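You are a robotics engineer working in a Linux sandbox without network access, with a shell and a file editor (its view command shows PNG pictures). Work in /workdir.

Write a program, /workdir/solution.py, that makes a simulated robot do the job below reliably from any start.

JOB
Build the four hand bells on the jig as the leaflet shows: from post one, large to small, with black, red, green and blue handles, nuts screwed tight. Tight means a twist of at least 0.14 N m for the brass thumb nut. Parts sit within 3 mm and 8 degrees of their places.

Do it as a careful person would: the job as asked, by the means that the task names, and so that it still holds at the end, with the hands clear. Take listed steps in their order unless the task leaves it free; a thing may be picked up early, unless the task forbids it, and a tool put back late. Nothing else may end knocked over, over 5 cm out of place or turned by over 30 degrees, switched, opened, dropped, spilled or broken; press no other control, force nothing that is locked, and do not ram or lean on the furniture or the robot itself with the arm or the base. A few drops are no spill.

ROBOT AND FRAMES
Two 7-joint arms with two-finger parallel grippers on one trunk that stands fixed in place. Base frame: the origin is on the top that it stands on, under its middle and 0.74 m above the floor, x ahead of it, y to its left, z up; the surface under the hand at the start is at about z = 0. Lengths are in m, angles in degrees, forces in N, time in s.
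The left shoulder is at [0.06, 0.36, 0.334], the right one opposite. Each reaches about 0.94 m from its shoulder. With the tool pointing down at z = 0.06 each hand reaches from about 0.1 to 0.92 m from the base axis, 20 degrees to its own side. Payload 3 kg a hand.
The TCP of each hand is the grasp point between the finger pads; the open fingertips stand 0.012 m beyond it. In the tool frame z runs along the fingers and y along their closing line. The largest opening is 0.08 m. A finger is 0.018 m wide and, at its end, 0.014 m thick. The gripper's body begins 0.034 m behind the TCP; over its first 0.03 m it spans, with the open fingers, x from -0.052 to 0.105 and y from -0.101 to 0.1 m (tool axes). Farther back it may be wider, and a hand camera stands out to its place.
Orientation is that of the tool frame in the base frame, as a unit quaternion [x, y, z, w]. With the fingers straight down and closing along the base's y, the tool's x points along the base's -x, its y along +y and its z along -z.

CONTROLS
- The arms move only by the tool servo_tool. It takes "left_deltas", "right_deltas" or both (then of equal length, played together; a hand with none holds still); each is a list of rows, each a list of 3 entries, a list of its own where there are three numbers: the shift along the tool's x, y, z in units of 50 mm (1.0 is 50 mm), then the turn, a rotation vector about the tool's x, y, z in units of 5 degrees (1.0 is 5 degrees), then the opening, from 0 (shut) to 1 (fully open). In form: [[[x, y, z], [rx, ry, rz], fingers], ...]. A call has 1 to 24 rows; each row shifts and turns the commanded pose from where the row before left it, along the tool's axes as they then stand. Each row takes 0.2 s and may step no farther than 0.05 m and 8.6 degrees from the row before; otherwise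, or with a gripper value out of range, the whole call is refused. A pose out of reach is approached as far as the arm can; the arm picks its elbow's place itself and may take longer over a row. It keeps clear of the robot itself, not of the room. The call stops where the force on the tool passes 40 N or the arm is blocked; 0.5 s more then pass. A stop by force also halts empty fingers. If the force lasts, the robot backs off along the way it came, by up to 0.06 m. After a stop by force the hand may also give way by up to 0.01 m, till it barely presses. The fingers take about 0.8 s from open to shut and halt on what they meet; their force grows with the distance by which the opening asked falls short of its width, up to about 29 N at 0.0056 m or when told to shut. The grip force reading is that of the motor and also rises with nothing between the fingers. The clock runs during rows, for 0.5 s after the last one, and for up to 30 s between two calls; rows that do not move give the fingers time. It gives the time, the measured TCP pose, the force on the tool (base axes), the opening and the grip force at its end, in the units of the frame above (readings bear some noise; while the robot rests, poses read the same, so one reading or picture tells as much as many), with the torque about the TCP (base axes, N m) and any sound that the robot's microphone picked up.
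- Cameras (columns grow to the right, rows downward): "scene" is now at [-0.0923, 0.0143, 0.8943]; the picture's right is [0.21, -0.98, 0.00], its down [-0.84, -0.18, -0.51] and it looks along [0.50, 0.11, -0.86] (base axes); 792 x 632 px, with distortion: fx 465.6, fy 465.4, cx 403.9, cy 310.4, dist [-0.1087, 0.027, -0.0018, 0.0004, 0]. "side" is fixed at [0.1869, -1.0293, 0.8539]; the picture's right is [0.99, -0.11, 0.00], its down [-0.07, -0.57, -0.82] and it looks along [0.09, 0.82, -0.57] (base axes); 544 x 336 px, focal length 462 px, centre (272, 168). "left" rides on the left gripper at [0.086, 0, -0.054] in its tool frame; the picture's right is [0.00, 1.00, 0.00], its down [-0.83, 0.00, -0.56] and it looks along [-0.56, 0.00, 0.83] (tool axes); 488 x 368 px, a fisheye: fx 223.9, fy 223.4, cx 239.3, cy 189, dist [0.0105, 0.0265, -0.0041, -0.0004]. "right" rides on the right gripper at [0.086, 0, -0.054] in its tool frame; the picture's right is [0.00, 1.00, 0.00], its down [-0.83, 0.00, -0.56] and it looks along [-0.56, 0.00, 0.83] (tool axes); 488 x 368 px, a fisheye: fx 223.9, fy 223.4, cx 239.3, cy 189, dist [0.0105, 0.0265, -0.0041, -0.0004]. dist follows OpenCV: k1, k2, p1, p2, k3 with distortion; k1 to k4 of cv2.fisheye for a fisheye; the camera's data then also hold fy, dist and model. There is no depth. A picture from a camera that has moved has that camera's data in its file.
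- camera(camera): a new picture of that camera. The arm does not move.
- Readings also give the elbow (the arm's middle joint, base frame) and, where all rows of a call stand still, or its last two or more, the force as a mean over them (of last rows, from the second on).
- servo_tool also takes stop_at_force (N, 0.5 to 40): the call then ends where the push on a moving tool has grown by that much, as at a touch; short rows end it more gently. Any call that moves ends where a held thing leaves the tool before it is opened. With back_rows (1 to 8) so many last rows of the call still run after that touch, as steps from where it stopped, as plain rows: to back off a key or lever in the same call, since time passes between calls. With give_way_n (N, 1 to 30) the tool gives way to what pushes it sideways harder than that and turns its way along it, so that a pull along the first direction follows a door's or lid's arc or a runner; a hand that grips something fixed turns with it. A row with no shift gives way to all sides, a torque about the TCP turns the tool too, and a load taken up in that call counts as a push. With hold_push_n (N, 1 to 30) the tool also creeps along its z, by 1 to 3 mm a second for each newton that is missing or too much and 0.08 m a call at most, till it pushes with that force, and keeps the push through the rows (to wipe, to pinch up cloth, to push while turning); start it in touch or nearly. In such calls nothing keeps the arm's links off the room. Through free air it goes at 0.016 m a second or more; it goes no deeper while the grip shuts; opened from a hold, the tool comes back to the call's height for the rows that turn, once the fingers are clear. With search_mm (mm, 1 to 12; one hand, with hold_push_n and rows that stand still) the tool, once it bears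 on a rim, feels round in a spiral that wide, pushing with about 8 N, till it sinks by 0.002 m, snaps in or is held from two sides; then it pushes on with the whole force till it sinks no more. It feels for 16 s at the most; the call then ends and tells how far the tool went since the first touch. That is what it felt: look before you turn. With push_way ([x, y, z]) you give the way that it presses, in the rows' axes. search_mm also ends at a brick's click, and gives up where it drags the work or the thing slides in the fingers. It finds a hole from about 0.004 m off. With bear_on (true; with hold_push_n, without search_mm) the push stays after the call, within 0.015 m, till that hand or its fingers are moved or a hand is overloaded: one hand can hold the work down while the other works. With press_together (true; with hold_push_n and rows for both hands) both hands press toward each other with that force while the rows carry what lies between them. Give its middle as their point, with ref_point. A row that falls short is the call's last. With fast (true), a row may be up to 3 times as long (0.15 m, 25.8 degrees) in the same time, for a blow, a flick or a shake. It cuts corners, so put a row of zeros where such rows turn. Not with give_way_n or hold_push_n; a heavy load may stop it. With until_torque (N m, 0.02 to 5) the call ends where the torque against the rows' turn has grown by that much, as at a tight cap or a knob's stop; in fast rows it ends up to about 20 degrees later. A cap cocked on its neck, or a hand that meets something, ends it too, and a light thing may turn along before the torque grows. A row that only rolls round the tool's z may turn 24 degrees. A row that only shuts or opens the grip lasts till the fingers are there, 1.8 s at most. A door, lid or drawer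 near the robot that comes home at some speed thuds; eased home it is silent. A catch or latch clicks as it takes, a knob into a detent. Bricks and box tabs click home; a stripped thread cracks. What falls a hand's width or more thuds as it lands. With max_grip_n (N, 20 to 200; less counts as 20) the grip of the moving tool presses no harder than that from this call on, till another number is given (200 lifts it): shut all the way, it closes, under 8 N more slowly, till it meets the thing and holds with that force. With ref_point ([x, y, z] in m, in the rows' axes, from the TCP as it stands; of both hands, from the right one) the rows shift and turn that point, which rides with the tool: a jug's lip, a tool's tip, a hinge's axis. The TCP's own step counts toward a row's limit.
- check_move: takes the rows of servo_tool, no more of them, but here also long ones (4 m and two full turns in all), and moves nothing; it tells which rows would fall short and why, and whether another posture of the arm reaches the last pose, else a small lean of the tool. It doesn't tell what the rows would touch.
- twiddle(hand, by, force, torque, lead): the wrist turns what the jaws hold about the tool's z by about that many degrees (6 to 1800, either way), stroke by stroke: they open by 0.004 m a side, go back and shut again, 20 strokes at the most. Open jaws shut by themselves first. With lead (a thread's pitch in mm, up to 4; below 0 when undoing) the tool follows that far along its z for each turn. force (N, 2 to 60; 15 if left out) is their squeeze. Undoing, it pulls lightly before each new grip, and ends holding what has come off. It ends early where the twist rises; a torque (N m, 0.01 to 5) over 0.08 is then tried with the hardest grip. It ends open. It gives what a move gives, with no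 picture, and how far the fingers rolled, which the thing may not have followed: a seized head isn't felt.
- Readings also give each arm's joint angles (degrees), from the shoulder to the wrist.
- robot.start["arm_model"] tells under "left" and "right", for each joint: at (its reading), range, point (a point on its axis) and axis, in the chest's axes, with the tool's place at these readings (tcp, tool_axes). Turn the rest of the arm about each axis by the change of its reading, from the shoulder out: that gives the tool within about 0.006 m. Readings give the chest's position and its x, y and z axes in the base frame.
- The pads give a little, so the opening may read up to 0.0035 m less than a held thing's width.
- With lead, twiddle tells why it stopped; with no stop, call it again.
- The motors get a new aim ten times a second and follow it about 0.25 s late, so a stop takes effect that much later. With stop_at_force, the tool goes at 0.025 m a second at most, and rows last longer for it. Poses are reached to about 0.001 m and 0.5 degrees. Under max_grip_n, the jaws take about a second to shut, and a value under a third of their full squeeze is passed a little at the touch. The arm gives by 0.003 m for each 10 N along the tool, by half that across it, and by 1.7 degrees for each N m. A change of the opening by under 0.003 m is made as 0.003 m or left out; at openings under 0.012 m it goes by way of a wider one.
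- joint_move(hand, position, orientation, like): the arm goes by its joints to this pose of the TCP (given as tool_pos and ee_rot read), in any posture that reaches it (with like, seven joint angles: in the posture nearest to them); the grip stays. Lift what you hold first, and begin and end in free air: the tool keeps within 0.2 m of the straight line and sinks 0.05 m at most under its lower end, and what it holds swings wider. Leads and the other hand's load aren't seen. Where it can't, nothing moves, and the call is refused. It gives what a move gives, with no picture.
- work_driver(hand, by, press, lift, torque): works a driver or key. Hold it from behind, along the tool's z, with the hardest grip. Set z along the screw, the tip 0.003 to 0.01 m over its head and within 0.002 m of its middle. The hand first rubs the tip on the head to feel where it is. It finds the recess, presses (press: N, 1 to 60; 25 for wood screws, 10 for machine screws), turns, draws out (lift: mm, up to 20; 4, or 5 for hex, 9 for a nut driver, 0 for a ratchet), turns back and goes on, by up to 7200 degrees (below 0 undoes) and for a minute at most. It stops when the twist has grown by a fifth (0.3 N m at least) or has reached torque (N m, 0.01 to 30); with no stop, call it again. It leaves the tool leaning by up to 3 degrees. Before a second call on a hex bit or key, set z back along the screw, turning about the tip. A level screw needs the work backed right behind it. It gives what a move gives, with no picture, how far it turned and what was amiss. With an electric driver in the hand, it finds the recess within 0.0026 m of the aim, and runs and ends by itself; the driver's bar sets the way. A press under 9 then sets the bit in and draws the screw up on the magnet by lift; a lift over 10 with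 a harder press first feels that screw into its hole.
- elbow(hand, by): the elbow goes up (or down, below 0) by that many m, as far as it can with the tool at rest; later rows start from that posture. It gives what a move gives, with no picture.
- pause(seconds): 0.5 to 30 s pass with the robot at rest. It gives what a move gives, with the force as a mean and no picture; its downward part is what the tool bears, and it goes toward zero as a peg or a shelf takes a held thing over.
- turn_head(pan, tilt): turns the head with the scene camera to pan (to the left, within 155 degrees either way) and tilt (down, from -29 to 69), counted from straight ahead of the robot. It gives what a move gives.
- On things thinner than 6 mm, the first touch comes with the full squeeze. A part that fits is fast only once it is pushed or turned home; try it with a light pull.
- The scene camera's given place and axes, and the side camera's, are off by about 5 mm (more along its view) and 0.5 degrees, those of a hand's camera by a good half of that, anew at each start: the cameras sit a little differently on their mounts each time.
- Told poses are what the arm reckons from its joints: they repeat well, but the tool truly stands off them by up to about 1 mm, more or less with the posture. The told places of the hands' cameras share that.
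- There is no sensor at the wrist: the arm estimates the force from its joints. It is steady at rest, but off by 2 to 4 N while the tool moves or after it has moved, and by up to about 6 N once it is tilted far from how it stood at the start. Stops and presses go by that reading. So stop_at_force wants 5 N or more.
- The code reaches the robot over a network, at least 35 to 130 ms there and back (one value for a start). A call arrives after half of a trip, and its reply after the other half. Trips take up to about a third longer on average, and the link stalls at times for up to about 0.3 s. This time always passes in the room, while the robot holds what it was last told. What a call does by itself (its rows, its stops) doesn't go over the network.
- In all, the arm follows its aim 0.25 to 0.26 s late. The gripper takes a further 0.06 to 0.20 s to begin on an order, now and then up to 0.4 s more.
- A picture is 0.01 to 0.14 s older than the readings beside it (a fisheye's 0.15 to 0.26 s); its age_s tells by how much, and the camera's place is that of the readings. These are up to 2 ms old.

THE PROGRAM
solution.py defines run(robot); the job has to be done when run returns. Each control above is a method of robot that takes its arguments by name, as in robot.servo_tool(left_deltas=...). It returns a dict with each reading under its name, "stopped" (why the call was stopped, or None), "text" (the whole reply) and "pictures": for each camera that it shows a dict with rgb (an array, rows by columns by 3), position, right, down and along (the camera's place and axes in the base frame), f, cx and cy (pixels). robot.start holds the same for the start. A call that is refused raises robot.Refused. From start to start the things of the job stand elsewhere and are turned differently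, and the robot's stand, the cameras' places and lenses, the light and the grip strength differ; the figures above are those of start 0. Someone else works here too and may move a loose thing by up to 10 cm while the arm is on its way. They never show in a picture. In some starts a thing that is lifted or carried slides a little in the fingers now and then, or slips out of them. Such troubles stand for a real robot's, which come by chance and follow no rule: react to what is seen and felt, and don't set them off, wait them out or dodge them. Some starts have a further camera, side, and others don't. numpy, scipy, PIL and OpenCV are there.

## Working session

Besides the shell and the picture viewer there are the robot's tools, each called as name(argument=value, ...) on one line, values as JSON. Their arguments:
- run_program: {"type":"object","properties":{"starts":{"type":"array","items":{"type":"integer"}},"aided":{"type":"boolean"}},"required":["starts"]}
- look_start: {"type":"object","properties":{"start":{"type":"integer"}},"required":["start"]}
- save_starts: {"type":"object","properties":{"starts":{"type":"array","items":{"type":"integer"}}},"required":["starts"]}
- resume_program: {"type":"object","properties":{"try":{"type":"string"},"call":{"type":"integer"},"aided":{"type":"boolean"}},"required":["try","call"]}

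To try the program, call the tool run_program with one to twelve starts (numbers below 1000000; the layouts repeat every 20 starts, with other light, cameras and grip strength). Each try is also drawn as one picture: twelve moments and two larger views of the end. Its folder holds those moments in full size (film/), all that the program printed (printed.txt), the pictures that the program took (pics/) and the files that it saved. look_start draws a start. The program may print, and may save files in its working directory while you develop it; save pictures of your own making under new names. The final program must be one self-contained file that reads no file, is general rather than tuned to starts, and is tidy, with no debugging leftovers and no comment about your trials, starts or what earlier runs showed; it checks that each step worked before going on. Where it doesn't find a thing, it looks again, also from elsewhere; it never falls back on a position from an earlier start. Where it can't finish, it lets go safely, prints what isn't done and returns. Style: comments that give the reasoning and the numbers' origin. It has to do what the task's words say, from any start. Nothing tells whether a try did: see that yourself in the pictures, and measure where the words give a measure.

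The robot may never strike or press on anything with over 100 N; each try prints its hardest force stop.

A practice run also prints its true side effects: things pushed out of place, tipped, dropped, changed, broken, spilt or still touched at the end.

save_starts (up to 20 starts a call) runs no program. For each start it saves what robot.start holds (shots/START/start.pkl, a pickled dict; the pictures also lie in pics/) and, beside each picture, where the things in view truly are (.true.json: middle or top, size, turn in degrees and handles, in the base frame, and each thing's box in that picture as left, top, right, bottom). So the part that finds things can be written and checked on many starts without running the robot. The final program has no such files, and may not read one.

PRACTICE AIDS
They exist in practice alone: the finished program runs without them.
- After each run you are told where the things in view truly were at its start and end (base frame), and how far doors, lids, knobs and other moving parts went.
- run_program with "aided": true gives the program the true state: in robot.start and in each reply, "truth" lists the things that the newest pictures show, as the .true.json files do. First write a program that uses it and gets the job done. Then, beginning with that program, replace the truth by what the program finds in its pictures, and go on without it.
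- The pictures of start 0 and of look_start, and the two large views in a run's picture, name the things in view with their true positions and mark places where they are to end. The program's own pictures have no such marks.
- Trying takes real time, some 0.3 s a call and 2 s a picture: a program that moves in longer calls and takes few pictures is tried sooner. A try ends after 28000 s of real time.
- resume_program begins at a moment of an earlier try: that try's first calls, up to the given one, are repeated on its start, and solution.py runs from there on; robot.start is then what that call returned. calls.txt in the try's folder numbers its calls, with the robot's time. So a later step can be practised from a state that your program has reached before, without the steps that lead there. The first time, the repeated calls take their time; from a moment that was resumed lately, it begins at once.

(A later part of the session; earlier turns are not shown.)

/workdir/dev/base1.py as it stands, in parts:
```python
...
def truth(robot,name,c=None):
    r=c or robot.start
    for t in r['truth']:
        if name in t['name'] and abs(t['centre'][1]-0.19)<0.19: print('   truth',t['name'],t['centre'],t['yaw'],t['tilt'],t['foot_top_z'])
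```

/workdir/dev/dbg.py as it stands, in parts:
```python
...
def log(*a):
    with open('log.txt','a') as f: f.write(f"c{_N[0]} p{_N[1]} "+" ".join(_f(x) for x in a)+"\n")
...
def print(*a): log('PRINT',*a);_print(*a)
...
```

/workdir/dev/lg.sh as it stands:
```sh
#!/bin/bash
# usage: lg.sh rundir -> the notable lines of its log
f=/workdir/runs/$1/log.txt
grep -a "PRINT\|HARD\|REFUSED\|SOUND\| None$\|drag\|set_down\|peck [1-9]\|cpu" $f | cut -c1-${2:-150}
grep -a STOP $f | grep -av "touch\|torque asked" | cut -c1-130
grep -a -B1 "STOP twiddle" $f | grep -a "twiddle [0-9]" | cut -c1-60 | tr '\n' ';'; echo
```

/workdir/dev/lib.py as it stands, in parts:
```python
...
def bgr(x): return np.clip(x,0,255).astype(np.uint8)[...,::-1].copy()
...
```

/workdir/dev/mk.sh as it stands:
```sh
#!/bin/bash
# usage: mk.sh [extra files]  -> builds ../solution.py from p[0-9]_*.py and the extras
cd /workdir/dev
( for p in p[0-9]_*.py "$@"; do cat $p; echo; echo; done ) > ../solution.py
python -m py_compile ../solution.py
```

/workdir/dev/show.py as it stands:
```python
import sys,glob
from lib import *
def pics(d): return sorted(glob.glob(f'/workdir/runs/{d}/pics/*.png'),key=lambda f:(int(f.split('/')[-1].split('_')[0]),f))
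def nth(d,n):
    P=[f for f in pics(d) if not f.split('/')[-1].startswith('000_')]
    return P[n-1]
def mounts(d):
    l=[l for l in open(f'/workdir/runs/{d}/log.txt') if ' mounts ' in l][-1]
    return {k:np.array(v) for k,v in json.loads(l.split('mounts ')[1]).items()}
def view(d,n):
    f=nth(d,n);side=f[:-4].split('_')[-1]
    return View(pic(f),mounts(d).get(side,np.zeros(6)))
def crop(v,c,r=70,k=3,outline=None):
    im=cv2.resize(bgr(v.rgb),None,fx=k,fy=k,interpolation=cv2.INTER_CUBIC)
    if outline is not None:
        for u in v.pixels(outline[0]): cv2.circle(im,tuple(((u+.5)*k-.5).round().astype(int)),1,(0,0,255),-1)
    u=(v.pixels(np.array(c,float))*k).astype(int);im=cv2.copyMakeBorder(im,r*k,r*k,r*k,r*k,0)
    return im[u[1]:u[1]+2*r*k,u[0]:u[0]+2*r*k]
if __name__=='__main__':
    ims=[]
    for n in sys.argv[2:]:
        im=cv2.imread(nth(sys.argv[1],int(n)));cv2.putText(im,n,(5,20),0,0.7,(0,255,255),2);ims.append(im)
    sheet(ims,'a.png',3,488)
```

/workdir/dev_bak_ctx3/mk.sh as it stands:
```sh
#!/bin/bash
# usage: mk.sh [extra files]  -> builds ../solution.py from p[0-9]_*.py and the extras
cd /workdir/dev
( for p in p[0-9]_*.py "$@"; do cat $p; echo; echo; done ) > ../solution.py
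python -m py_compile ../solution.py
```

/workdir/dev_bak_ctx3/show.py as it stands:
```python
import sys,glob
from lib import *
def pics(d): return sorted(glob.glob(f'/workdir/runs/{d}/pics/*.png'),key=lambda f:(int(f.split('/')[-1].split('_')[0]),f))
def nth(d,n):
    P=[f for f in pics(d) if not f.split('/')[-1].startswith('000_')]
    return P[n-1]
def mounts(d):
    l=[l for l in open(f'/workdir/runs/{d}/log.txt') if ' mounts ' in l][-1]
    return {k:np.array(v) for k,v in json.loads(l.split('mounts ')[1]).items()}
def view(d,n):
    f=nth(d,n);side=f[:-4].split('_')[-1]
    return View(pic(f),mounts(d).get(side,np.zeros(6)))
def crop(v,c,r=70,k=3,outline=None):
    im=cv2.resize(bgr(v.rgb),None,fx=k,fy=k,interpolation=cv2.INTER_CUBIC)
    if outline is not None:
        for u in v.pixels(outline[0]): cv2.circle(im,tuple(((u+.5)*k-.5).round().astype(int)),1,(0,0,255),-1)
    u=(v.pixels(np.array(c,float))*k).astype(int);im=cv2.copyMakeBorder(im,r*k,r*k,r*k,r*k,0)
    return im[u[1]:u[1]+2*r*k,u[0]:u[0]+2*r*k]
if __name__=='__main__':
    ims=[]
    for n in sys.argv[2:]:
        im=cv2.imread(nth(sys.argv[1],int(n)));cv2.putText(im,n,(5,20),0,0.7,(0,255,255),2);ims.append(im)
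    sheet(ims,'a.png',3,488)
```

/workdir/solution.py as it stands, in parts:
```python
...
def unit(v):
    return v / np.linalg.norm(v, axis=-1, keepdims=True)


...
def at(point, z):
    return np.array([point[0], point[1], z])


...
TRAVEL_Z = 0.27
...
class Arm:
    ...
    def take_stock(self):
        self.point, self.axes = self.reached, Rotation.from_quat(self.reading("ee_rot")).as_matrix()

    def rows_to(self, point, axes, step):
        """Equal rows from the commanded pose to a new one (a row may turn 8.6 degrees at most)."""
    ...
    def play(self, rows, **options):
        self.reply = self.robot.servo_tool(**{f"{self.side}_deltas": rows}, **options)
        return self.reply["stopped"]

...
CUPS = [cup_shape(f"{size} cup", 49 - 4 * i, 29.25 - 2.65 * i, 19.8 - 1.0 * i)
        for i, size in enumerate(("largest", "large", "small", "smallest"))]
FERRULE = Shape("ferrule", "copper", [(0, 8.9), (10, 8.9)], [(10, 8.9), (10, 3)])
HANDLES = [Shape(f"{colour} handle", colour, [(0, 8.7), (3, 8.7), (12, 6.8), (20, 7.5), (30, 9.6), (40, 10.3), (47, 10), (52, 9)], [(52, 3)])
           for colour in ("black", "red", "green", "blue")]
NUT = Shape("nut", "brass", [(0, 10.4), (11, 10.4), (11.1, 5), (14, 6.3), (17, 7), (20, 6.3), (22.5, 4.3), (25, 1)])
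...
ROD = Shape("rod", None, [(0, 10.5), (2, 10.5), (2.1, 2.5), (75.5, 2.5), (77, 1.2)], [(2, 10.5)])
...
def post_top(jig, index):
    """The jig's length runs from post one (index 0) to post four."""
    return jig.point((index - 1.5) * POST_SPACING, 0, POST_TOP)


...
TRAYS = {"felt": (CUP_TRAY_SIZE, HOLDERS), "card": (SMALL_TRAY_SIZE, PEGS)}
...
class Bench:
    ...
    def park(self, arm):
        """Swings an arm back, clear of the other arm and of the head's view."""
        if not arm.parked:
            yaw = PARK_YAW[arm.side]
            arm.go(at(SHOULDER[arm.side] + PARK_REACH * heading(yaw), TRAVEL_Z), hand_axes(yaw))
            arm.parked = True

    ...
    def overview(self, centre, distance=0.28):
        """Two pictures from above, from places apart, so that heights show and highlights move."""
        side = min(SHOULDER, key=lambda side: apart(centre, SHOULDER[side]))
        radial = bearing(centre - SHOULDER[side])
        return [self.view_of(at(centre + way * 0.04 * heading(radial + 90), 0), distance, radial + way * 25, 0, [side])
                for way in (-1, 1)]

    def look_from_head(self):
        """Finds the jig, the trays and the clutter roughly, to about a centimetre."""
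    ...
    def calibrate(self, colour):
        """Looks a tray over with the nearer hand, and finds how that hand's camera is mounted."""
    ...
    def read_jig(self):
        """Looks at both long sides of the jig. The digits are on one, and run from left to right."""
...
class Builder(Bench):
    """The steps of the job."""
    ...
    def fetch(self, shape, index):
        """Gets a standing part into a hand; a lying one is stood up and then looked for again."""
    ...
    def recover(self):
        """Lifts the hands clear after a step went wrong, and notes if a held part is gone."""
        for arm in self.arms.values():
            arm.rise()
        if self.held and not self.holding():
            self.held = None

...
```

```bash
cd /workdir/dev; ./lg.sh 023_start14; grep -a -n "c20[0-9] \|c21[0-9] \|c22[0-9] \|c6[0-2][0-9] " ../runs/023_start14/log.txt | cut -c1-200 | head -60; cat ../runs/023_start14/printed.txt | head -40
```

```text
c212 p34 SOUND ['heard: thud']
c212 p34 PRINT the left arm was stopped: stopped in row 6 (left hand): the held thing left the tool; the commanded pose is now the measured one; tryin
c468 p73 peck 1 (1.4,-0.0,-7.0) 0.0175
c620 p100 SOUND ['heard: thud, thud']
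c620 p100 PRINT the right arm was stopped: stopped (right hand): the held thing left the tool; the commanded pose is now the measured one; trying agai
c621 p100 PRINT no hand gets a view of [0.22 0.3  0.11]; trying again
c621 p100 PRINT no hand gets a view of [0.22 0.3  0.11]; trying again
c621 p100 PRINT no hand gets a view of [0.22 0.3  0.11]; trying again
c621 p100 PRINT no hand gets a view of [0.22 0.3  0.11]; trying again
c621 p100 PRINT no hand gets a view of [0.22 0.3  0.11]; trying again
c621 p100 PRINT no hand gets a view of [0.22 0.3  0.11]; trying again
c621 p100 PRINT no hand gets a view of [0.22 0.3  0.11]; trying again
c621 p100 PRINT no hand gets a view of [0.22 0.3  0.11]; trying again
c621 p100 PRINT no hand gets a view of [0.22 0.3  0.11]; trying again
c621 p100 PRINT no hand gets a view of [0.22 0.3  0.11]; trying again
c621 p100 PRINT no hand gets a view of [0.22 0.3  0.11]; trying again
c621 p100 PRINT no hand gets a view of [0.22 0.3  0.11]; trying again
c673 p109 PRINT the nut is not where it was seen; trying again
c722 p117 chosen nut@(229.8,-257.3,10.4)ax20/90 None
c722 p117 chosen nut@(243.2,-157.5,16.4)ax134/90 None
c727 p118 drag nut@(230.0,-259.4,10.4)ax23/90 (-0.0,-40.0,0.0) 0.0466 <l (235.0,-252.1,32.7) y180 p0 o0 m105>
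c742 p118 dragged (1.1,-40.1,0.3) [2.6, 2.5, 5.5]
c782 p121 set_down <l (330.2,-122.5,21.8) y0 p45 o12 m378> nut@(328.4,-122.5,12.8)ax-180/23
c842 p127 PRINT Not done: bell 4 lacks: blue handle, nut
c842 p127 cpu 115.1743
c212 p34 STOP servo_tool stopped in row 6 (left hand): the held thing left the tool; the comman
c620 p100 STOP joint_move stopped (right hand): the held thing left the tool; the commanded pose
c658 p106 twiddle 90 1800.0000 (209.9,67.4,149.1) [-0.04, -0;c712 p115 twiddle 90 1800.0000 (214.2,145.1,148.9) [-0.15, -;c833 p127 twiddle 90 1800.0000 (218.9,223.8,149.4) [-0.19, -;
90:c202 p33 tray 0.6510
91:c202 p33 socket -1.2201
92:c202 p33 socket -1.4775
93:c202 p33 socket -1.5662
94:c202 p33 socket -1.3767
95:c202 p33 stock (333.5,494.0,0.0) 0.0000 largest cup@(349.8,446.6,6.0) large cup@(240.0,546.5,6.0) small cup@(359.6,565.2,6.0) smallest cup@(253.3,452.9,6.0)
96:c202 p33 chosen largest cup@(349.8,446.6,6.0) <l (349.8,446.6,41.0) y60 p15 o12 m110>
97:c205 p33 hover <l (349.8,446.6,41.0) y60 p15 o12 m110>
98:c206 p34 recognise largest cup@(349.8,446.6,6.0) largest cup@(349.6,446.7,6.0) 0.6834 0.9362
99:c211 p34 gap largest cup@(349.6,446.7,6.0) 0.0403 <l (349.6,446.7,41.0) y60 p15 o12 m110>
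100:c212 p34 STOP servo_tool stopped in row 6 (left hand): the held thing left the tool; the comman
101:c212 p34 SOUND ['heard: thud']
102:c212 p34 PRINT the left arm was stopped: stopped in row 6 (left hand): the held thing left the tool; the commanded pose is now the measured one; trying again
103:c219 p36 tray 0.6475
104:c219 p36 socket -1.1238
105:c219 p36 socket -1.5392
106:c219 p36 socket -1.5084
107:c219 p36 socket -1.3592
108:c219 p36 stock (334.0,494.0,0.0) -0.2000 largest cup@(330.0,446.9,6.0) large cup@(240.0,546.4,6.0) small cup@(359.7,565.2,6.0) smallest cup@(253.3,452.8,6.0)
109:c219 p36 chosen largest cup@(330.0,446.9,6.0) <l (330.0,446.9,41.0) y15 p15 o12 m107>
110:c222 p36 hover <l (330.0,446.9,41.0) y15 p15 o12 m107>
111:c223 p37 recognise largest cup@(330.0,446.9,6.0) largest cup@(329.7,446.9,6.0) 0.6731 0.8523
112:c228 p37 gap largest cup@(329.7,446.9,6.0) 0.0403 <l (329.7,446.9,41.0) y15 p15 o12 m107>
113:c229 p37 pose <l (210.2,67.6,120.0) y330 p15 o12 m118>
247:c600 p97 recognise green handle@(218.6,224.0,85.0) green handle@(218.1,224.7,85.0) 0.5501 0.9174
248:c609 p99 tray 0.5096
249:c609 p99 stock (324.0,-122.0,0.0) 0.0000 nut@(230.0,-257.9,10.4)ax23/90 nut@(258.5,-96.5,6.0) nut@(258.5,-44.0,6.0) nut@(243.2,-157.5,16.4)ax134/90 blue handle@(445.0,-95.0,0.0)
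250:c609 p99 chosen blue handle@(445.0,-95.0,0.0) <r (445.0,-95.0,40.0) y315 p0 o12 m115>
251:c612 p99 hover <r (445.0,-95.0,40.0) y315 p0 o12 m115>
252:c613 p100 recognise blue handle@(445.0,-95.0,0.0) blue handle@(443.5,-94.9,0.0) 0.5841 1.0000
253:c618 p100 gap blue handle@(443.5,-94.9,0.0) 0.0203 <r (443.5,-94.9,40.0) y315 p0 o12 m115>
254:c619 p100 pose <r (222.2,300.9,125.6) y165 p0 o12 m92>
255:c620 p100 STOP joint_move stopped (right hand): the held thing left the tool; the commanded pose
256:c620 p100 SOUND ['heard: thud, thud']
257:c620 p100 PRINT the right arm was stopped: stopped (right hand): the held thing left the tool; the commanded pose is now the measured one; trying again
258:c621 p100 PRINT no hand gets a view of [0.22 0.3  0.11]; trying again
259:c621 p100 PRINT no hand gets a view of [0.22 0.3  0.11]; trying again
260:c621 p100 PRINT no hand gets a view of [0.22 0.3  0.11]; trying again
261:c621 p100 PRINT no hand gets a view of [0.22 0.3  0.11]; trying again
262:c621 p100 PRINT no hand gets a view of [0.22 0.3  0.11]; trying again
263:c621 p100 PRINT no hand gets a view of [0.22 0.3  0.11]; trying again
264:c621 p100 PRINT no hand gets a view of [0.22 0.3  0.11]; trying again
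265:c621 p100 PRINT no hand gets a view of [0.22 0.3  0.11]; trying again
266:c621 p100 PRINT no hand gets a view of [0.22 0.3  0.11]; trying again
267:c621 p100 PRINT no hand gets a view of [0.22 0.3  0.11]; trying again
268:c621 p100 PRINT no hand gets a view of [0.22 0.3  0.11]; trying again
269:c621 p100 PRINT no hand gets a view of [0.22 0.3  0.11]; trying again
270:c628 p102 tray 0.5054
271:c628 p102 stock (323.5,-122.5,0.0) 0.0000 nut@(230.0,-257.9,10.4)ax23/90 nut@(258.5,-96.5,6.0) nut@(258.5,-44.0,6.0) nut@(243.2,-157.5,16.4)ax134/90 blue handle@(381.6,82.2,10.3)ax-134/90
272:c628 p102 chosen nut@(258.5,-96.5,6.0) <r (258.5,-96.5,19.5) y30 p0 o12 m117>
the left arm was stopped: stopped in row 6 (left hand): the held thing left the tool; the commanded pose is now the measured one; trying again
the right arm was stopped: stopped (right hand): the held thing left the tool; the commanded pose is now the measured one; trying again
no hand gets a view of [0.22 0.3  0.11]; trying again
no hand gets a view of [0.22 0.3  0.11]; trying again
no hand gets a view of [0.22 0.3  0.11]; trying again
no hand gets a view of [0.22 0.3  0.11]; trying again
no hand gets a view of [0.22 0.3  0.11]; trying again
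no hand gets a view of [0.22 0.3  0.11]; trying again
no hand gets a view of [0.22 0.3  0.11]; trying again
no hand gets a view of [0.22 0.3  0.11]; trying again
no hand gets a view of [0.22 0.3  0.11]; trying again
no hand gets a view of [0.22 0.3  0.11]; trying again
no hand gets a view of [0.22 0.3  0.11]; trying again
no hand gets a view of [0.22 0.3  0.11]; trying again
the nut is not where it was seen; trying again
Not done: bell 4 lacks: blue handle, nut
```

View /workdir/runs/023_start14/film.png

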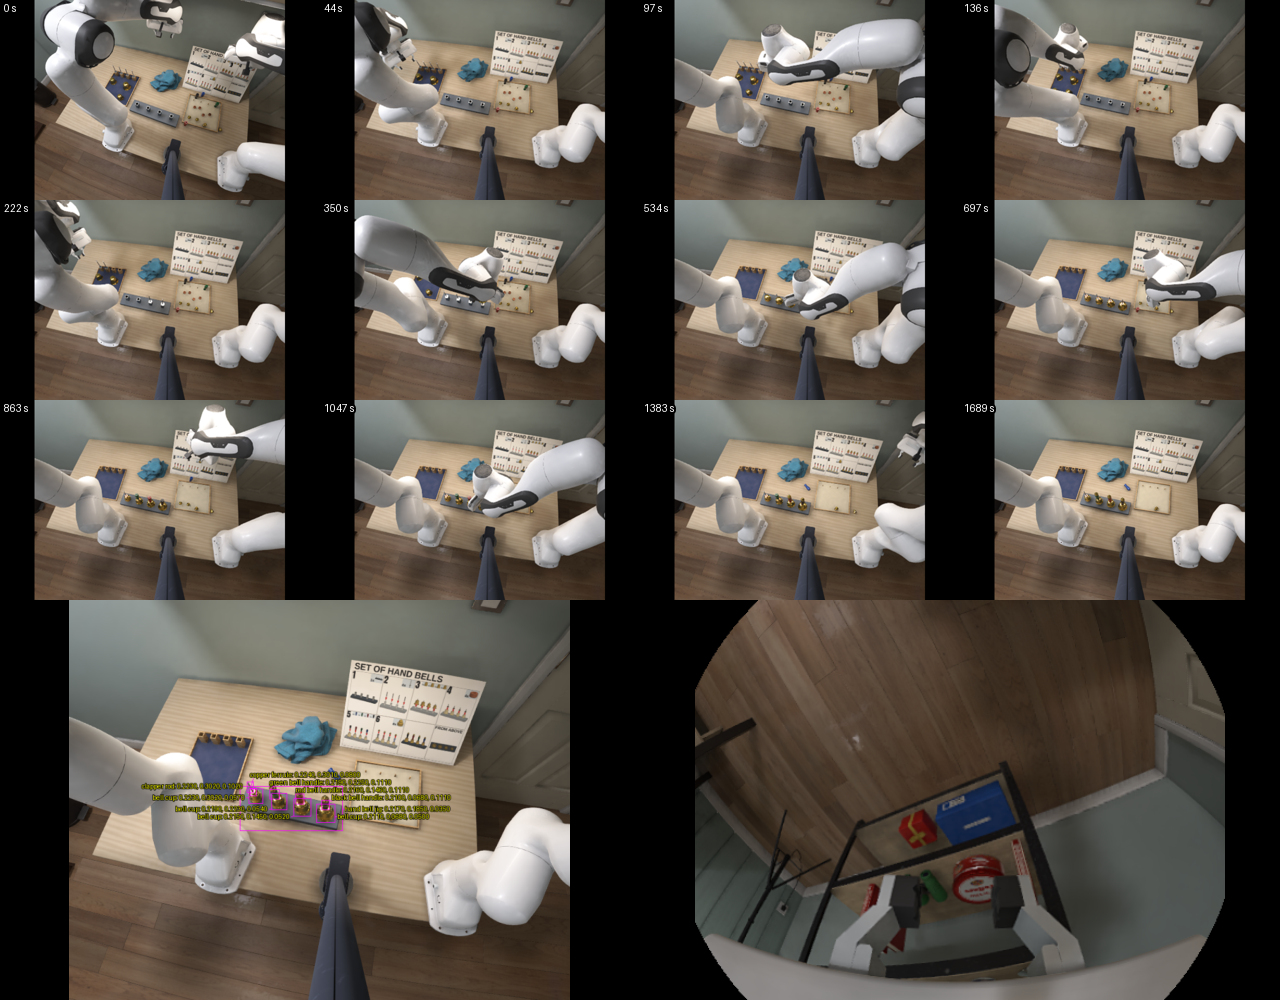

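```bash
cd /workdir/dev; sed -n '205,235p;612,624p' ../runs/023_start14/calls.txt | cut -c1-170; python - <<'E'
import json
L=[json.loads(l) for l in open('/workdir/runs/023_start14/truth.jsonl')]
for t in L[35][1][:16]: print(json.dumps(t)[:330])
E
```

```text
205 310.9 s servo_tool
206 311.4 s camera
207 312.2 s servo_tool
208 313.1 s servo_tool
209 313.9 s servo_tool
210 315.9 s servo_tool
211 317.6 s servo_tool
212 319.5 s servo_tool
213 321.4 s joint_move
214 322.4 s servo_tool
215 322.9 s camera
216 324.0 s servo_tool
217 325.5 s joint_move
218 326.5 s servo_tool
219 327.0 s camera
220 331.7 s servo_tool
221 333.1 s joint_move
222 334.7 s servo_tool
223 335.2 s camera
224 336.1 s servo_tool
225 336.9 s servo_tool
226 337.8 s servo_tool
227 339.8 s servo_tool
228 341.5 s servo_tool
229 343.3 s servo_tool
230 345.2 s joint_move
231 346.9 s joint_move
232 348.0 s servo_tool
233 348.5 s camera
234 349.7 s servo_tool
235 350.7 s servo_tool
612 864.9 s servo_tool
613 865.4 s camera
614 866.3 s servo_tool
615 867.1 s servo_tool
616 867.9 s servo_tool
617 869.8 s servo_tool
618 870.8 s servo_tool
619 872.6 s servo_tool
620 875.1 s joint_move
621 875.9 s servo_tool
622 879.6 s joint_move
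623 880.6 s servo_tool
624 881.1 s camera
{"name": "hand bell jig", "centre": [0.217, 0.185, 0.035], "size": [0.33, 0.084, 0.07], "yaw": 87.0, "tilt": 0, "foot_top_z": [0.0, 0.07]}
{"name": "clapper rod", "centre": [0.223, 0.301, 0.102], "size": [0.021, 0.021, 0.09], "yaw": 177.0, "tilt": 0, "foot_top_z": [0.057, 0.147]}
{"name": "bell cup", "centre": [0.33, 0.447, 0.031], "size": [0.058, 0.06, 0.049], "yaw": 83.0, "tilt": 0, "foot_top_z": [0.006, 0.055]}
{"name": "copper ferrule", "centre": [0.343, -0.062, 0.011], "size": [0.018, 0.018, 0.01], "yaw": -92.0, "tilt": 0, "foot_top_z": [0.006, 0.016]}
{"name": "black bell handle", "centre": [0.419, -0.057, 0.032], "size": [0.02, 0.02, 0.052], "yaw": 100.0, "tilt": 0, "foot_top_z": [0.006, 0.058]}
{"name": "clapper rod", "centre": [0.219, 0.224, 0.102], "size": [0.021, 0.021, 0.09], "yaw": -3.0, "tilt": 0, "foot_top_z": [0.057, 0.147]}
{"name": "bell cup", "centre": [0.24, 0.547, 0.029], "size": [0.052, 0.055, 0.045], "yaw": -15.0, "tilt": 0, "foot_top_z": [0.006, 0.051]}
{"name": "copper ferrule", "centre": [0.348, -0.097, 0.011], "size": [0.018, 0.018, 0.01], "yaw": -15.0, "tilt": 0, "foot_top_z": [0.006, 0.016]}
{"name": "red bell handle", "centre": [0.206, -0.03, 0.026], "size": [0.02, 0.02, 0.052], "yaw": 96.0, "tilt": 0, "foot_top_z": [0.0, 0.052]}
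{"name": "clapper rod", "centre": [0.215, 0.147, 0.102], "size": [0.021, 0.021, 0.09], "yaw": -3.0, "tilt": 0, "foot_top_z": [0.057, 0.147]}
{"name": "bell cup", "centre": [0.36, 0.566, 0.027], "size": [0.047, 0.05, 0.041], "yaw": 57.0, "tilt": 0, "foot_top_z": [0.006, 0.047]}
{"name": "copper ferrule", "centre": [0.304, -0.129, 0.011], "size": [0.018, 0.018, 0.01], "yaw": 172.0, "tilt": 0, "foot_top_z": [0.006, 0.016]}
{"name": "green bell handle", "centre": [0.395, -0.2, 0.032], "size": [0.02, 0.02, 0.052], "yaw": 90.0, "tilt": 0, "foot_top_z": [0.006, 0.058]}
{"name": "clapper rod", "centre": [0.211, 0.068, 0.102], "size": [0.021, 0.021, 0.09], "yaw": -3.0, "tilt": 0, "foot_top_z": [0.057, 0.147]}
{"name": "bell cup", "centre": [0.253, 0.453, 0.025], "size": [0.042, 0.044, 0.037], "yaw": -42.0, "tilt": 0, "foot_top_z": [0.006, 0.043]}
{"name": "copper ferrule", "centre": [0.32, -0.171, 0.011], "size": [0.018, 0.018, 0.01], "yaw": 15.0, "tilt": 0, "foot_top_z": [0.006, 0.016]}
```

```bash
cd /workdir/dev
cat > x.py <<'E'
import random
def _run(robot):
    b=Builder(robot);b.look_from_head()
    for c in TRAYS: b.calibrate(c)
    b.read_jig();b.placing=lambda *a:True
    random.seed(int(b.jig.centre[0]*1e4))
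    for shape in [ROD]*4+CUPS+HANDLES[:3]+[FERRULE]*2+[NUT]*2:
        try:
            for k in range(3):
                b.fetch(shape,0)
                if b.held: break
            a=b.arms[b.grip.side];goal=at(post_top(b.jig,random.randrange(4)),TRAVEL_Z)
            f=random.uniform(.15,.75);P=a.point+(goal-a.point)*f;way=unit(goal-a.point)
            rows=a.rows_to(P,a.axes,0.049);a.opening=0.05
            p0=a.point;a.point=P;rows+=a.rows_to(P+way*0.08,a.axes,0.04);a.play(rows);a.take_stock();b.held=None
            log('DROP',shape.name,P,way)
            b.overview(at(P+way*0.06,0))
        except Trouble as t: print(t);b.recover()
    for a in b.arms.values(): b.park(a)
    robot.camera(camera='scene')
    for x in (0.24,0.46):
        for y in (-0.1,0.1,0.3,0.5):
            try: b.overview(np.array([x,y,0]));log('sweep',x,y)
            except Trouble as t: print(t)
    for a in b.arms.values(): b.park(a)
    robot.camera(camera='scene')
E
./mk.sh dbg.py; cp ../solution.py /workdir/dev/last_dev.py; cat > dbg2.py <<'E'
E
./mk.sh dbg.py x.py
```

```text
(no output)
```

run_program(starts=[1,2], aided=true)

```text
start 1: the program ran to its end; ended at 1060 s after 687 calls; force stops 0; side effects: none; picture: runs/024_start1/film.png
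truly, at the start (base frame, m): hand bell jig middle [0.295, 0.19, 0.035], turned -90.0 degrees; clapper rod middle [0.412, 0.558, 0.078], turned -92.0 degrees; bell cup middle [0.322, 0.456, 0.031], turned 123.0 degrees; copper ferrule middle [0.321, -0.088, 0.011], turned -154.0 degrees; black bell handle middle [0.301, -0.249, 0.026], turned -109.0 degrees; clapper rod middle [0.41, 0.508, 0.078], turned -92.0 degrees; bell cup middle [0.241, 0.537, 0.029], turned 88.0 degrees; copper ferrule middle [0.319, -0.122, 0.011], turned -180.0 degrees; red bell handle middle [0.446, -0.105, 0.032], turned -32.0 degrees; clapper rod middle [0.408, 0.458, 0.078], turned -92.0 degrees; bell cup middle [0.31, 0.555, 0.027], turned 6.0 degrees; copper ferrule middle [0.206, -0.15, 0.005], turned 46.0 degrees; green bell handle middle [0.438, -0.248, 0.026], turned -168.0 degrees; clapper rod middle [0.406, 0.408, 0.078], turned -92.0 degrees; bell cup middle [0.237, 0.441, 0.025], turned 88.0 degrees; copper ferrule middle [0.417, 0.006, 0.005], turned 173.0 degrees
truly, at the end (base frame, m): hand bell jig middle [0.295, 0.19, 0.035], turned -90.0 degrees; clapper rod middle [0.348, 0.392, 0.016], turned -3.0 degrees; bell cup middle [0.295, 0.157, 0.05], turned 95.0 degrees; copper ferrule middle [0.321, -0.088, 0.011], turned -154.0 degrees; black bell handle middle [0.299, 0.04, 0.048], turned -107.0 degrees; clapper rod middle [0.367, 0.276, 0.007], turned -177.0 degrees; bell cup middle [0.298, 0.106, 0.046], turned 106.0 degrees; copper ferrule middle [0.319, -0.122, 0.011], turned -180.0 degrees; red bell handle middle [0.388, 0.101, 0.01], turned -46.0 degrees; clapper rod middle [0.363, 0.222, 0.019], turned 70.0 degrees; bell cup middle [0.297, 0.457, 0.025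], turned -30.0 degrees; copper ferrule middle [0.238, 0.191, 0.009], turned 71.0 degrees; green bell handle middle [0.438, -0.219, 0.021], turned 179.0 degrees; clapper rod middle [0.349, 0.144, 0.007], turned 0.0 degrees; bell cup middle [0.237, 0.441, 0.025], turned 88.0 degrees; copper ferrule middle [0.417, 0.006, 0.005], turned 173.0 degrees
the smallest cup is hemmed in
the right arm was stopped: stopped in row 4 (right hand): the held thing left the tool; the commanded pose is now the measured one

start 2: the program ran to its end; ended at 895 s after 609 calls; force stops 1, the hardest at 40 N; side effects: none; picture: runs/024_start2/film.png
truly, at the start (base frame, m): hand bell jig middle [0.295, 0.19, 0.035], turned -90.0 degrees; clapper rod middle [0.43, 0.57, 0.078], turned -90.0 degrees; bell cup middle [0.35, 0.447, 0.031], turned 90.0 degrees; copper ferrule middle [0.349, -0.082, 0.011], turned -128.0 degrees; black bell handle middle [0.366, -0.165, 0.032], turned 11.0 degrees; clapper rod middle [0.43, 0.52, 0.078], turned -90.0 degrees; bell cup middle [0.285, 0.552, 0.029], turned -4.0 degrees; copper ferrule middle [0.357, -0.02, 0.011], turned -171.0 degrees; red bell handle middle [0.395, -0.044, 0.032], turned 90.0 degrees; clapper rod middle [0.43, 0.47, 0.078], turned -90.0 degrees; bell cup middle [0.371, 0.532, 0.027], turned 131.0 degrees; copper ferrule middle [0.42, -0.199, 0.011], turned -134.0 degrees; green bell handle middle [0.205, -0.15, 0.026], turned 93.0 degrees; clapper rod middle [0.43, 0.42, 0.078], turned -90.0 degrees; bell cup middle [0.232, 0.44, 0.025], turned -57.0 degrees; copper ferrule middle [0.367, -0.222, 0.011], turned -165.0 degrees
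truly, at the end (base frame, m): hand bell jig middle [0.295, 0.19, 0.035], turned -90.0 degrees; clapper rod middle [0.383, 0.253, 0.007], turned -7.0 degrees; bell cup middle [0.309, 0.346, 0.047], turned 90.0 degrees; copper ferrule middle [0.349, -0.082, 0.011], turned -128.0 degrees; black bell handle middle [0.363, -0.165, 0.032], turned -1.0 degrees; clapper rod middle [0.274, 0.413, 0.013], turned -93.0 degrees; bell cup middle [0.287, 0.456, 0.029], turned -4.0 degrees; copper ferrule middle [0.357, -0.022, 0.011], turned 180.0 degrees; red bell handle middle [0.352, 0.007, 0.026], turned 91.0 degrees; clapper rod middle [0.349, 0.287, 0.007], turned -177.0 degrees; bell cup middle [0.333, 0.381, 0.036], turned 120.0 degrees; copper ferrule middle [0.42, -0.199, 0.011], turned -134.0 degrees; green bell handle middle [0.237, 0.01, 0.026], turned 93.0 degrees; clapper rod middle [0.32, 0.139, 0.029], turned 26.0 degrees; bell cup middle [0.232, 0.44, 0.025], turned -57.0 degrees; copper ferrule middle [0.367, -0.222, 0.011], turned -165.0 degrees
the smallest cup is hemmed in
the right arm was stopped: stopped in row 4 (right hand): the held thing left the tool; the commanded pose is now the measured one
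the right arm was stopped: stopped in row 4 (right hand): the held thing left the tool; the commanded pose is now the measured one
a finger met something beside the ferrule
```

```bash
ls /workdir/runs | tail -3
```

```text
023_start16
024_start1
024_start2
```

```bash
cd /workdir/dev; for s in 1 2; do grep -a "DROP\|SOUND\|PRINT\|HARD\|sweep\|chosen" ../runs/024_start$s/log.txt | cut -c1-140; echo; done; python - <<'E'
from show import *
ims=[]
for s in (1,2):
    f=[f for f in pics(f'024_start{s}') if 'scene' in f][-2]
    im=cv2.imread(f)[150:450,120:620];ims.append(cv2.resize(im,None,fx=2,fy=2,interpolation=cv2.INTER_CUBIC))
cv2.imwrite('a.png',np.vstack(ims))
E
```

```text
c78 p13 chosen rod@(405.2,407.6,46.0) <l (405.2,407.6,105.0) y240 p0 o12 m113>
c89 p14 SOUND ['heard: thud, thud']
c89 p14 DROP rod (379.6,327.4,270.0) (-309.3,-951.0,0.0)
c105 p18 chosen rod@(406.7,457.0,46.0) <l (406.7,457.0,105.0) y285 p0 o12 m112>
c116 p19 SOUND ['heard: thud']
c116 p19 DROP rod (347.2,248.2,270.0) (-276.2,-961.1,0.0)
c132 p23 chosen rod@(409.1,506.4,46.0) <l (409.1,506.4,105.0) y240 p0 o12 m117>
c143 p24 SOUND ['heard: thud']
c143 p24 DROP rod (362.8,391.0,270.0) (-377.3,-926.1,0.0)
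c159 p28 chosen rod@(410.3,555.4,46.0) <l (410.3,555.4,105.0) y0 p0 o12 m117>
c170 p29 SOUND ['heard: thud']
c170 p29 DROP rod (385.1,485.0,270.0) (-326.0,-945.4,0.0)
c186 p33 chosen largest cup@(322.3,454.5,6.0) <l (322.3,454.5,41.0) y15 p15 o12 m101>
c197 p34 DROP largest cup (305.0,197.2,270.0) (-64.2,-997.9,0.0)
c213 p38 chosen large cup@(240.8,536.2,6.0) <l (240.8,536.2,37.0) y120 p30 o12 m93>
c224 p39 DROP large cup (280.1,269.1,270.0) (142.1,-989.9,0.0)
c241 p43 chosen small cup@(310.6,553.3,6.0) <l (310.6,553.3,33.0) y120 p15 o12 m111>
c252 p44 SOUND ['heard: thud']
c252 p44 DROP small cup (307.3,423.3,270.0) (-29.3,-999.6,0.0)
c269 p48 chosen smallest cup@(237.3,440.3,6.0) None
c273 p49 PRINT the smallest cup is hemmed in
c288 p51 chosen black handle@(302.5,-249.5,0.0) <r (302.5,-249.5,40.0) y0 p30 o12 m105>
c299 p52 SOUND ['heard: thud']
c299 p52 DROP black handle (299.9,7.5,270.0) (-9.7,1000.0,0.0)
c331 p56 chosen red handle@(449.0,-105.5,6.0) <r (449.0,-105.5,46.0) y0 p0 o12 m117>
c343 p57 SOUND ['heard: thud']
c343 p57 DROP red handle (347.9,116.6,270.0) (-410.8,911.7,0.0)
c374 p61 chosen green handle@(441.0,-249.5,0.0) <r (441.0,-249.5,40.0) y0 p0 o12 m117>
c385 p62 PRINT the right arm was stopped: stopped in row 4 (right hand): the held thing left the tool; the commanded pose is now the measure
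c396 p64 chosen ferrule@(207.3,-150.3,0.0) <l (207.3,-150.3,13.5) y0 p0 o12 m97>
c417 p65 SOUND ['heard: thud']
c417 p65 DROP ferrule (231.4,-39.2,270.0) (237.1,971.5,0.0)
c442 p69 chosen ferrule@(251.3,14.2,0.0) <r (251.3,11.2,13.5) y90 p0 o8 m101>
c454 p70 SOUND ['heard: thud']
c454 p70 DROP ferrule (257.4,45.1,270.0) (210.0,977.7,0.0)
c487 p74 chosen nut@(373.0,-188.0,6.0) <r (373.0,-188.0,19.5) y45 p0 o12 m117>
c499 p75 SOUND ['heard: thud']
c499 p75 DROP nut (323.6,134.6,270.0) (-151.9,988.4,0.0)
c530 p79 chosen nut@(264.4,-151.0,16.4)ax-14/90 <r (273.1,-153.1,22.4) y166 p-30 o7 m256>
c559 p82 chosen nut@(413.0,-166.0,6.0) <r (413.0,-166.0,19.5) y75 p0 o12 m114>
c571 p83 SOUND ['heard: thud']
c571 p83 DROP nut (349.0,94.9,270.0) (-237.4,971.4,0.0)
c603 p88 sweep 0.2400 -0.1000
c619 p90 sweep 0.2400 0.1000
c627 p92 sweep 0.2400 0.3000
c635 p94 sweep 0.2400 0.5000
c649 p96 sweep 0.4600 -0.1000
c665 p98 sweep 0.4600 0.1000
c674 p100 sweep 0.4600 0.3000
c682 p102 sweep 0.4600 0.5000

c75 p13 chosen rod@(428.9,419.8,46.0) <l (428.9,419.8,105.0) y300 p0 o12 m111>
c86 p14 SOUND ['heard: thud']
c86 p14 DROP rod (328.9,220.0,270.0) (-446.3,-894.9,0.0)
c103 p18 chosen rod@(429.0,469.5,46.0) <l (429.0,469.5,105.0) y240 p0 o12 m117>
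c114 p19 SOUND ['heard: thud, thud']
c114 p19 DROP rod (391.1,379.3,270.0) (-389.5,-921.0,0.0)
c130 p23 chosen rod@(428.5,519.3,46.0) <l (428.5,519.3,105.0) y240 p0 o12 m117>
c141 p24 SOUND ['heard: thud']
c141 p24 DROP rod (356.6,404.9,270.0) (-536.6,-843.8,0.0)
c157 p28 chosen rod@(429.6,569.3,46.0) <l (429.6,569.3,105.0) y0 p0 o12 m117>
c168 p29 SOUND ['heard: thud']
c168 p29 DROP rod (378.9,387.1,270.0) (-258.8,-965.9,0.0)
c184 p33 chosen largest cup@(349.4,446.2,6.0) <l (349.4,446.2,41.0) y0 p15 o12 m107>
c195 p34 SOUND ['heard: thud']
c195 p34 DROP largest cup (321.4,375.3,270.0) (-364.9,-931.0,0.0)
c210 p38 chosen large cup@(284.7,551.2,6.0) <l (284.7,551.2,37.0) y30 p15 o12 m111>
c221 p39 SOUND ['heard: thud']
c221 p39 DROP large cup (287.0,494.3,270.0) (43.0,-999.1,0.0)
c236 p43 chosen small cup@(370.1,531.0,6.0) <l (370.1,531.0,33.0) y0 p0 o12 m117>
c247 p44 SOUND ['heard: thud']
c247 p44 DROP small cup (350.0,429.4,270.0) (-194.6,-980.9,0.0)
c263 p48 chosen smallest cup@(232.2,439.6,6.0) None
c267 p49 PRINT the smallest cup is hemmed in
c282 p51 chosen black handle@(367.0,-165.0,6.0) <r (367.0,-165.0,46.0) y0 p0 o12 m117>
c293 p52 PRINT the right arm was stopped: stopped in row 4 (right hand): the held thing left the tool; the commanded pose is now the measure
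c319 p58 chosen red handle@(398.0,-43.5,6.0) <r (398.0,-43.5,46.0) y0 p0 o12 m117>
c331 p59 SOUND ['heard: thud']
c331 p59 DROP red handle (363.3,-5.7,270.0) (-650.5,759.5,0.0)
c361 p63 chosen green handle@(204.5,-150.0,0.0) <r (204.5,-150.0,40.0) y90 p30 o12 m105>
c372 p64 SOUND ['heard: thud']
c372 p64 DROP green handle (227.3,-37.4,270.0) (192.4,981.3,0.0)
c403 p68 chosen ferrule@(357.1,-19.2,6.0) <r (357.1,-22.2,19.5) y90 p0 o8 m74>
c414 p69 PRINT the right arm was stopped: stopped in row 4 (right hand): the held thing left the tool; the commanded pose is now the measure
c423 p71 chosen ferrule@(349.3,-81.9,6.0) <r (349.3,-81.9,19.5) y0 p0 o12 m117>
c431 p72 PRINT a finger met something beside the ferrule
c439 p74 chosen nut@(260.0,-96.0,6.0) <r (260.0,-96.0,19.5) y45 p0 o12 m117>
c451 p75 SOUND ['heard: thud']
c451 p75 DROP nut (277.3,25.7,270.0) (138.6,990.3,0.0)
c482 p79 chosen nut@(260.0,-148.0,6.0) <r (260.0,-148.0,21.4) y105 p15 o12 m109>
c494 p80 SOUND ['heard: thud']
c494 p80 DROP nut (274.2,-25.4,270.0) (116.3,993.2,0.0)
c525 p85 sweep 0.2400 -0.1000
c541 p87 sweep 0.2400 0.1000
c549 p89 sweep 0.2400 0.3000
c557 p91 sweep 0.2400 0.5000
c571 p93 sweep 0.4600 -0.1000
c588 p95 sweep 0.4600 0.1000
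c596 p97 sweep 0.4600 0.3000
c604 p99 sweep 0.4600 0.5000
```

View /workdir/dev/a.png

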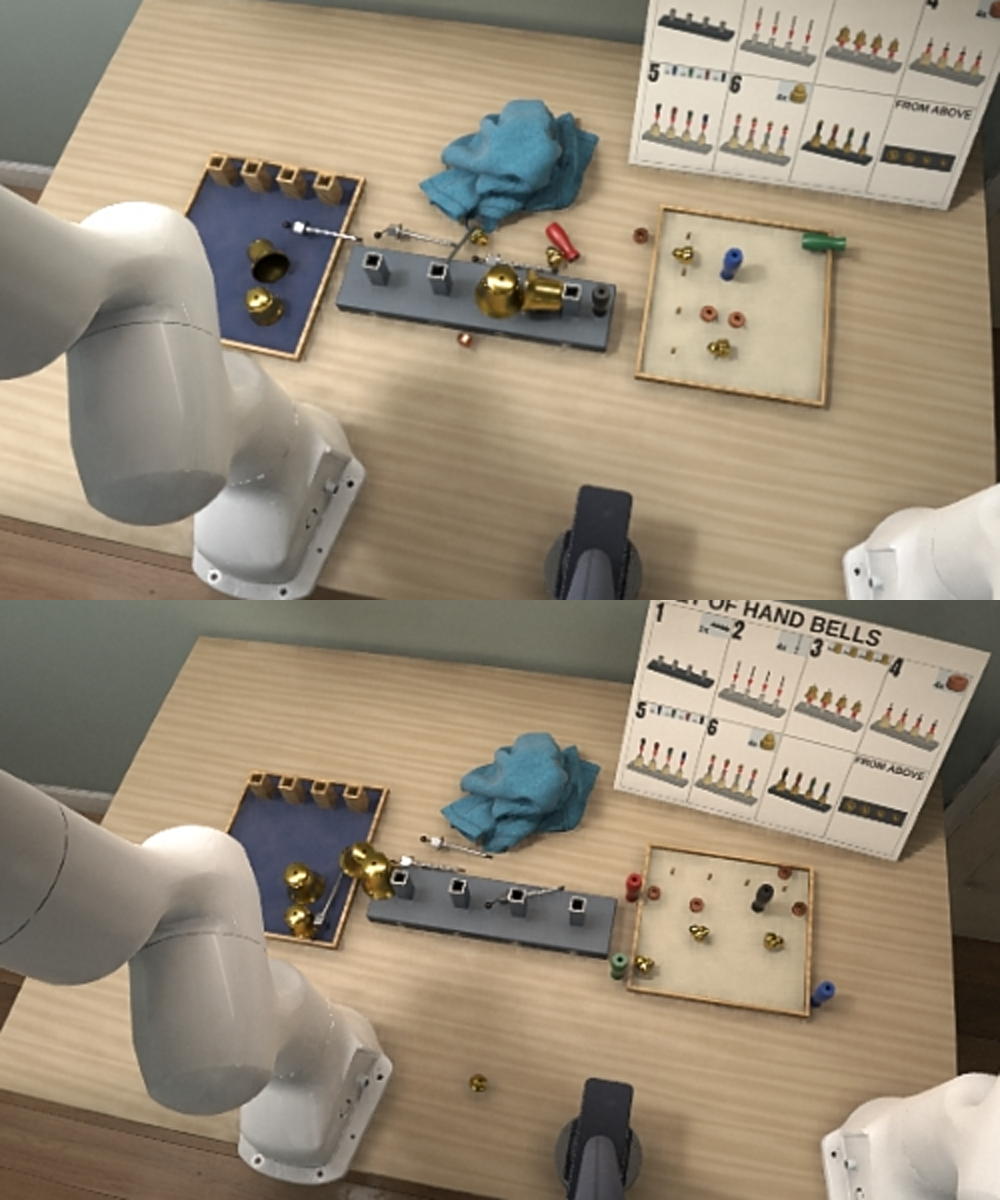

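```bash
cd /workdir/dev; grep -a "STOP" ../runs/024_start2/log.txt | grep -av touch | cut -c1-140; grep -a "^c4[0-3][0-9] " ../runs/024_start2/log.txt | cut -c1-220; python - <<'E'
from show import *
ims=[]
for d,n in (('024_start1',31),('024_start1',21),('024_start2',31),('024_start1',92)):
    v=view(d,n);im=cv2.resize(bgr(v.rgb)[:300,40:450],None,fx=1.9,fy=1.9,interpolation=cv2.INTER_CUBIC);ims.append(im)
cv2.imwrite('a.png',np.vstack([np.hstack(ims[:2]),np.hstack(ims[2:])]))
E
```

```text
c293 p52 STOP servo_tool stopped in row 4 (right hand): the held thing left the tool; the comma
c414 p69 STOP servo_tool stopped in row 4 (right hand): the held thing left the tool; the comma
c431 p72 STOP servo_tool stopped in row 3 (right hand): the force on the tool passed its limit 
c403 p68 tray 0.5946
c403 p68 stock (325.5,-121.5,0.0) 0.2000 ferrule@(357.1,-19.2,6.0) nut@(311.1,-178.0,16.4)ax-86/90 nut@(260.0,-96.0,6.0) blue handle@(242.0,-252.0,0.0) nut@(260.0,-148.0,6.0) ferrule@(349.0,-82.0,6.0) nut@(302.4,-97.4,16
c403 p68 chosen ferrule@(357.1,-19.2,6.0) <r (357.1,-22.2,19.5) y90 p0 o8 m74>
c407 p68 hover <r (357.1,-22.2,19.5) y90 p0 o8 m74>
c408 p69 recognise ferrule@(357.1,-19.2,6.0) ferrule@(357.0,-18.4,6.0) 0.7941 0.3037
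c413 p69 gap ferrule@(357.0,-18.4,6.0) 0.0175 <r (357.0,-21.4,19.5) y90 p0 o8 m74>
c414 p69 STOP servo_tool stopped in row 4 (right hand): the held thing left the tool; the comma
c414 p69 PRINT the right arm was stopped: stopped in row 4 (right hand): the held thing left the tool; the commanded pose is now the measured one
c423 p71 tray 0.6091
c423 p71 stock (325.5,-121.5,0.0) 0.2000 ferrule@(357.6,-21.6,6.0) nut@(260.0,-96.0,6.0) nut@(302.9,-97.4,16.4)ax66/90 nut@(260.0,-148.0,6.0) nut@(310.5,-178.1,16.4)ax-83/90 blue handle@(242.0,-251.0,0.0) ferrule@(349.3,
c423 p71 chosen ferrule@(349.3,-81.9,6.0) <r (349.3,-81.9,19.5) y0 p0 o12 m117>
c426 p71 hover <r (349.3,-81.9,19.5) y0 p0 o12 m117>
c427 p72 recognise ferrule@(349.3,-81.9,6.0) ferrule@(349.3,-80.8,6.0) 0.7075 0.9077
c431 p72 STOP servo_tool stopped in row 3 (right hand): the force on the tool passed its limit 
c431 p72 PRINT a finger met something beside the ferrule
c439 p74 tray 0.5938
c439 p74 stock (325.5,-121.5,0.0) 0.2000 ferrule@(357.5,-21.8,6.0) nut@(311.1,-178.0,16.4)ax-86/90 nut@(260.0,-96.0,6.0) blue handle@(242.0,-251.5,0.0) nut@(260.5,-148.0,6.0) nut@(302.9,-97.4,16.4)ax66/90 ferrule@(349.5,
c439 p74 chosen nut@(260.0,-96.0,6.0) <r (260.0,-96.0,19.5) y45 p0 o12 m117>
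```

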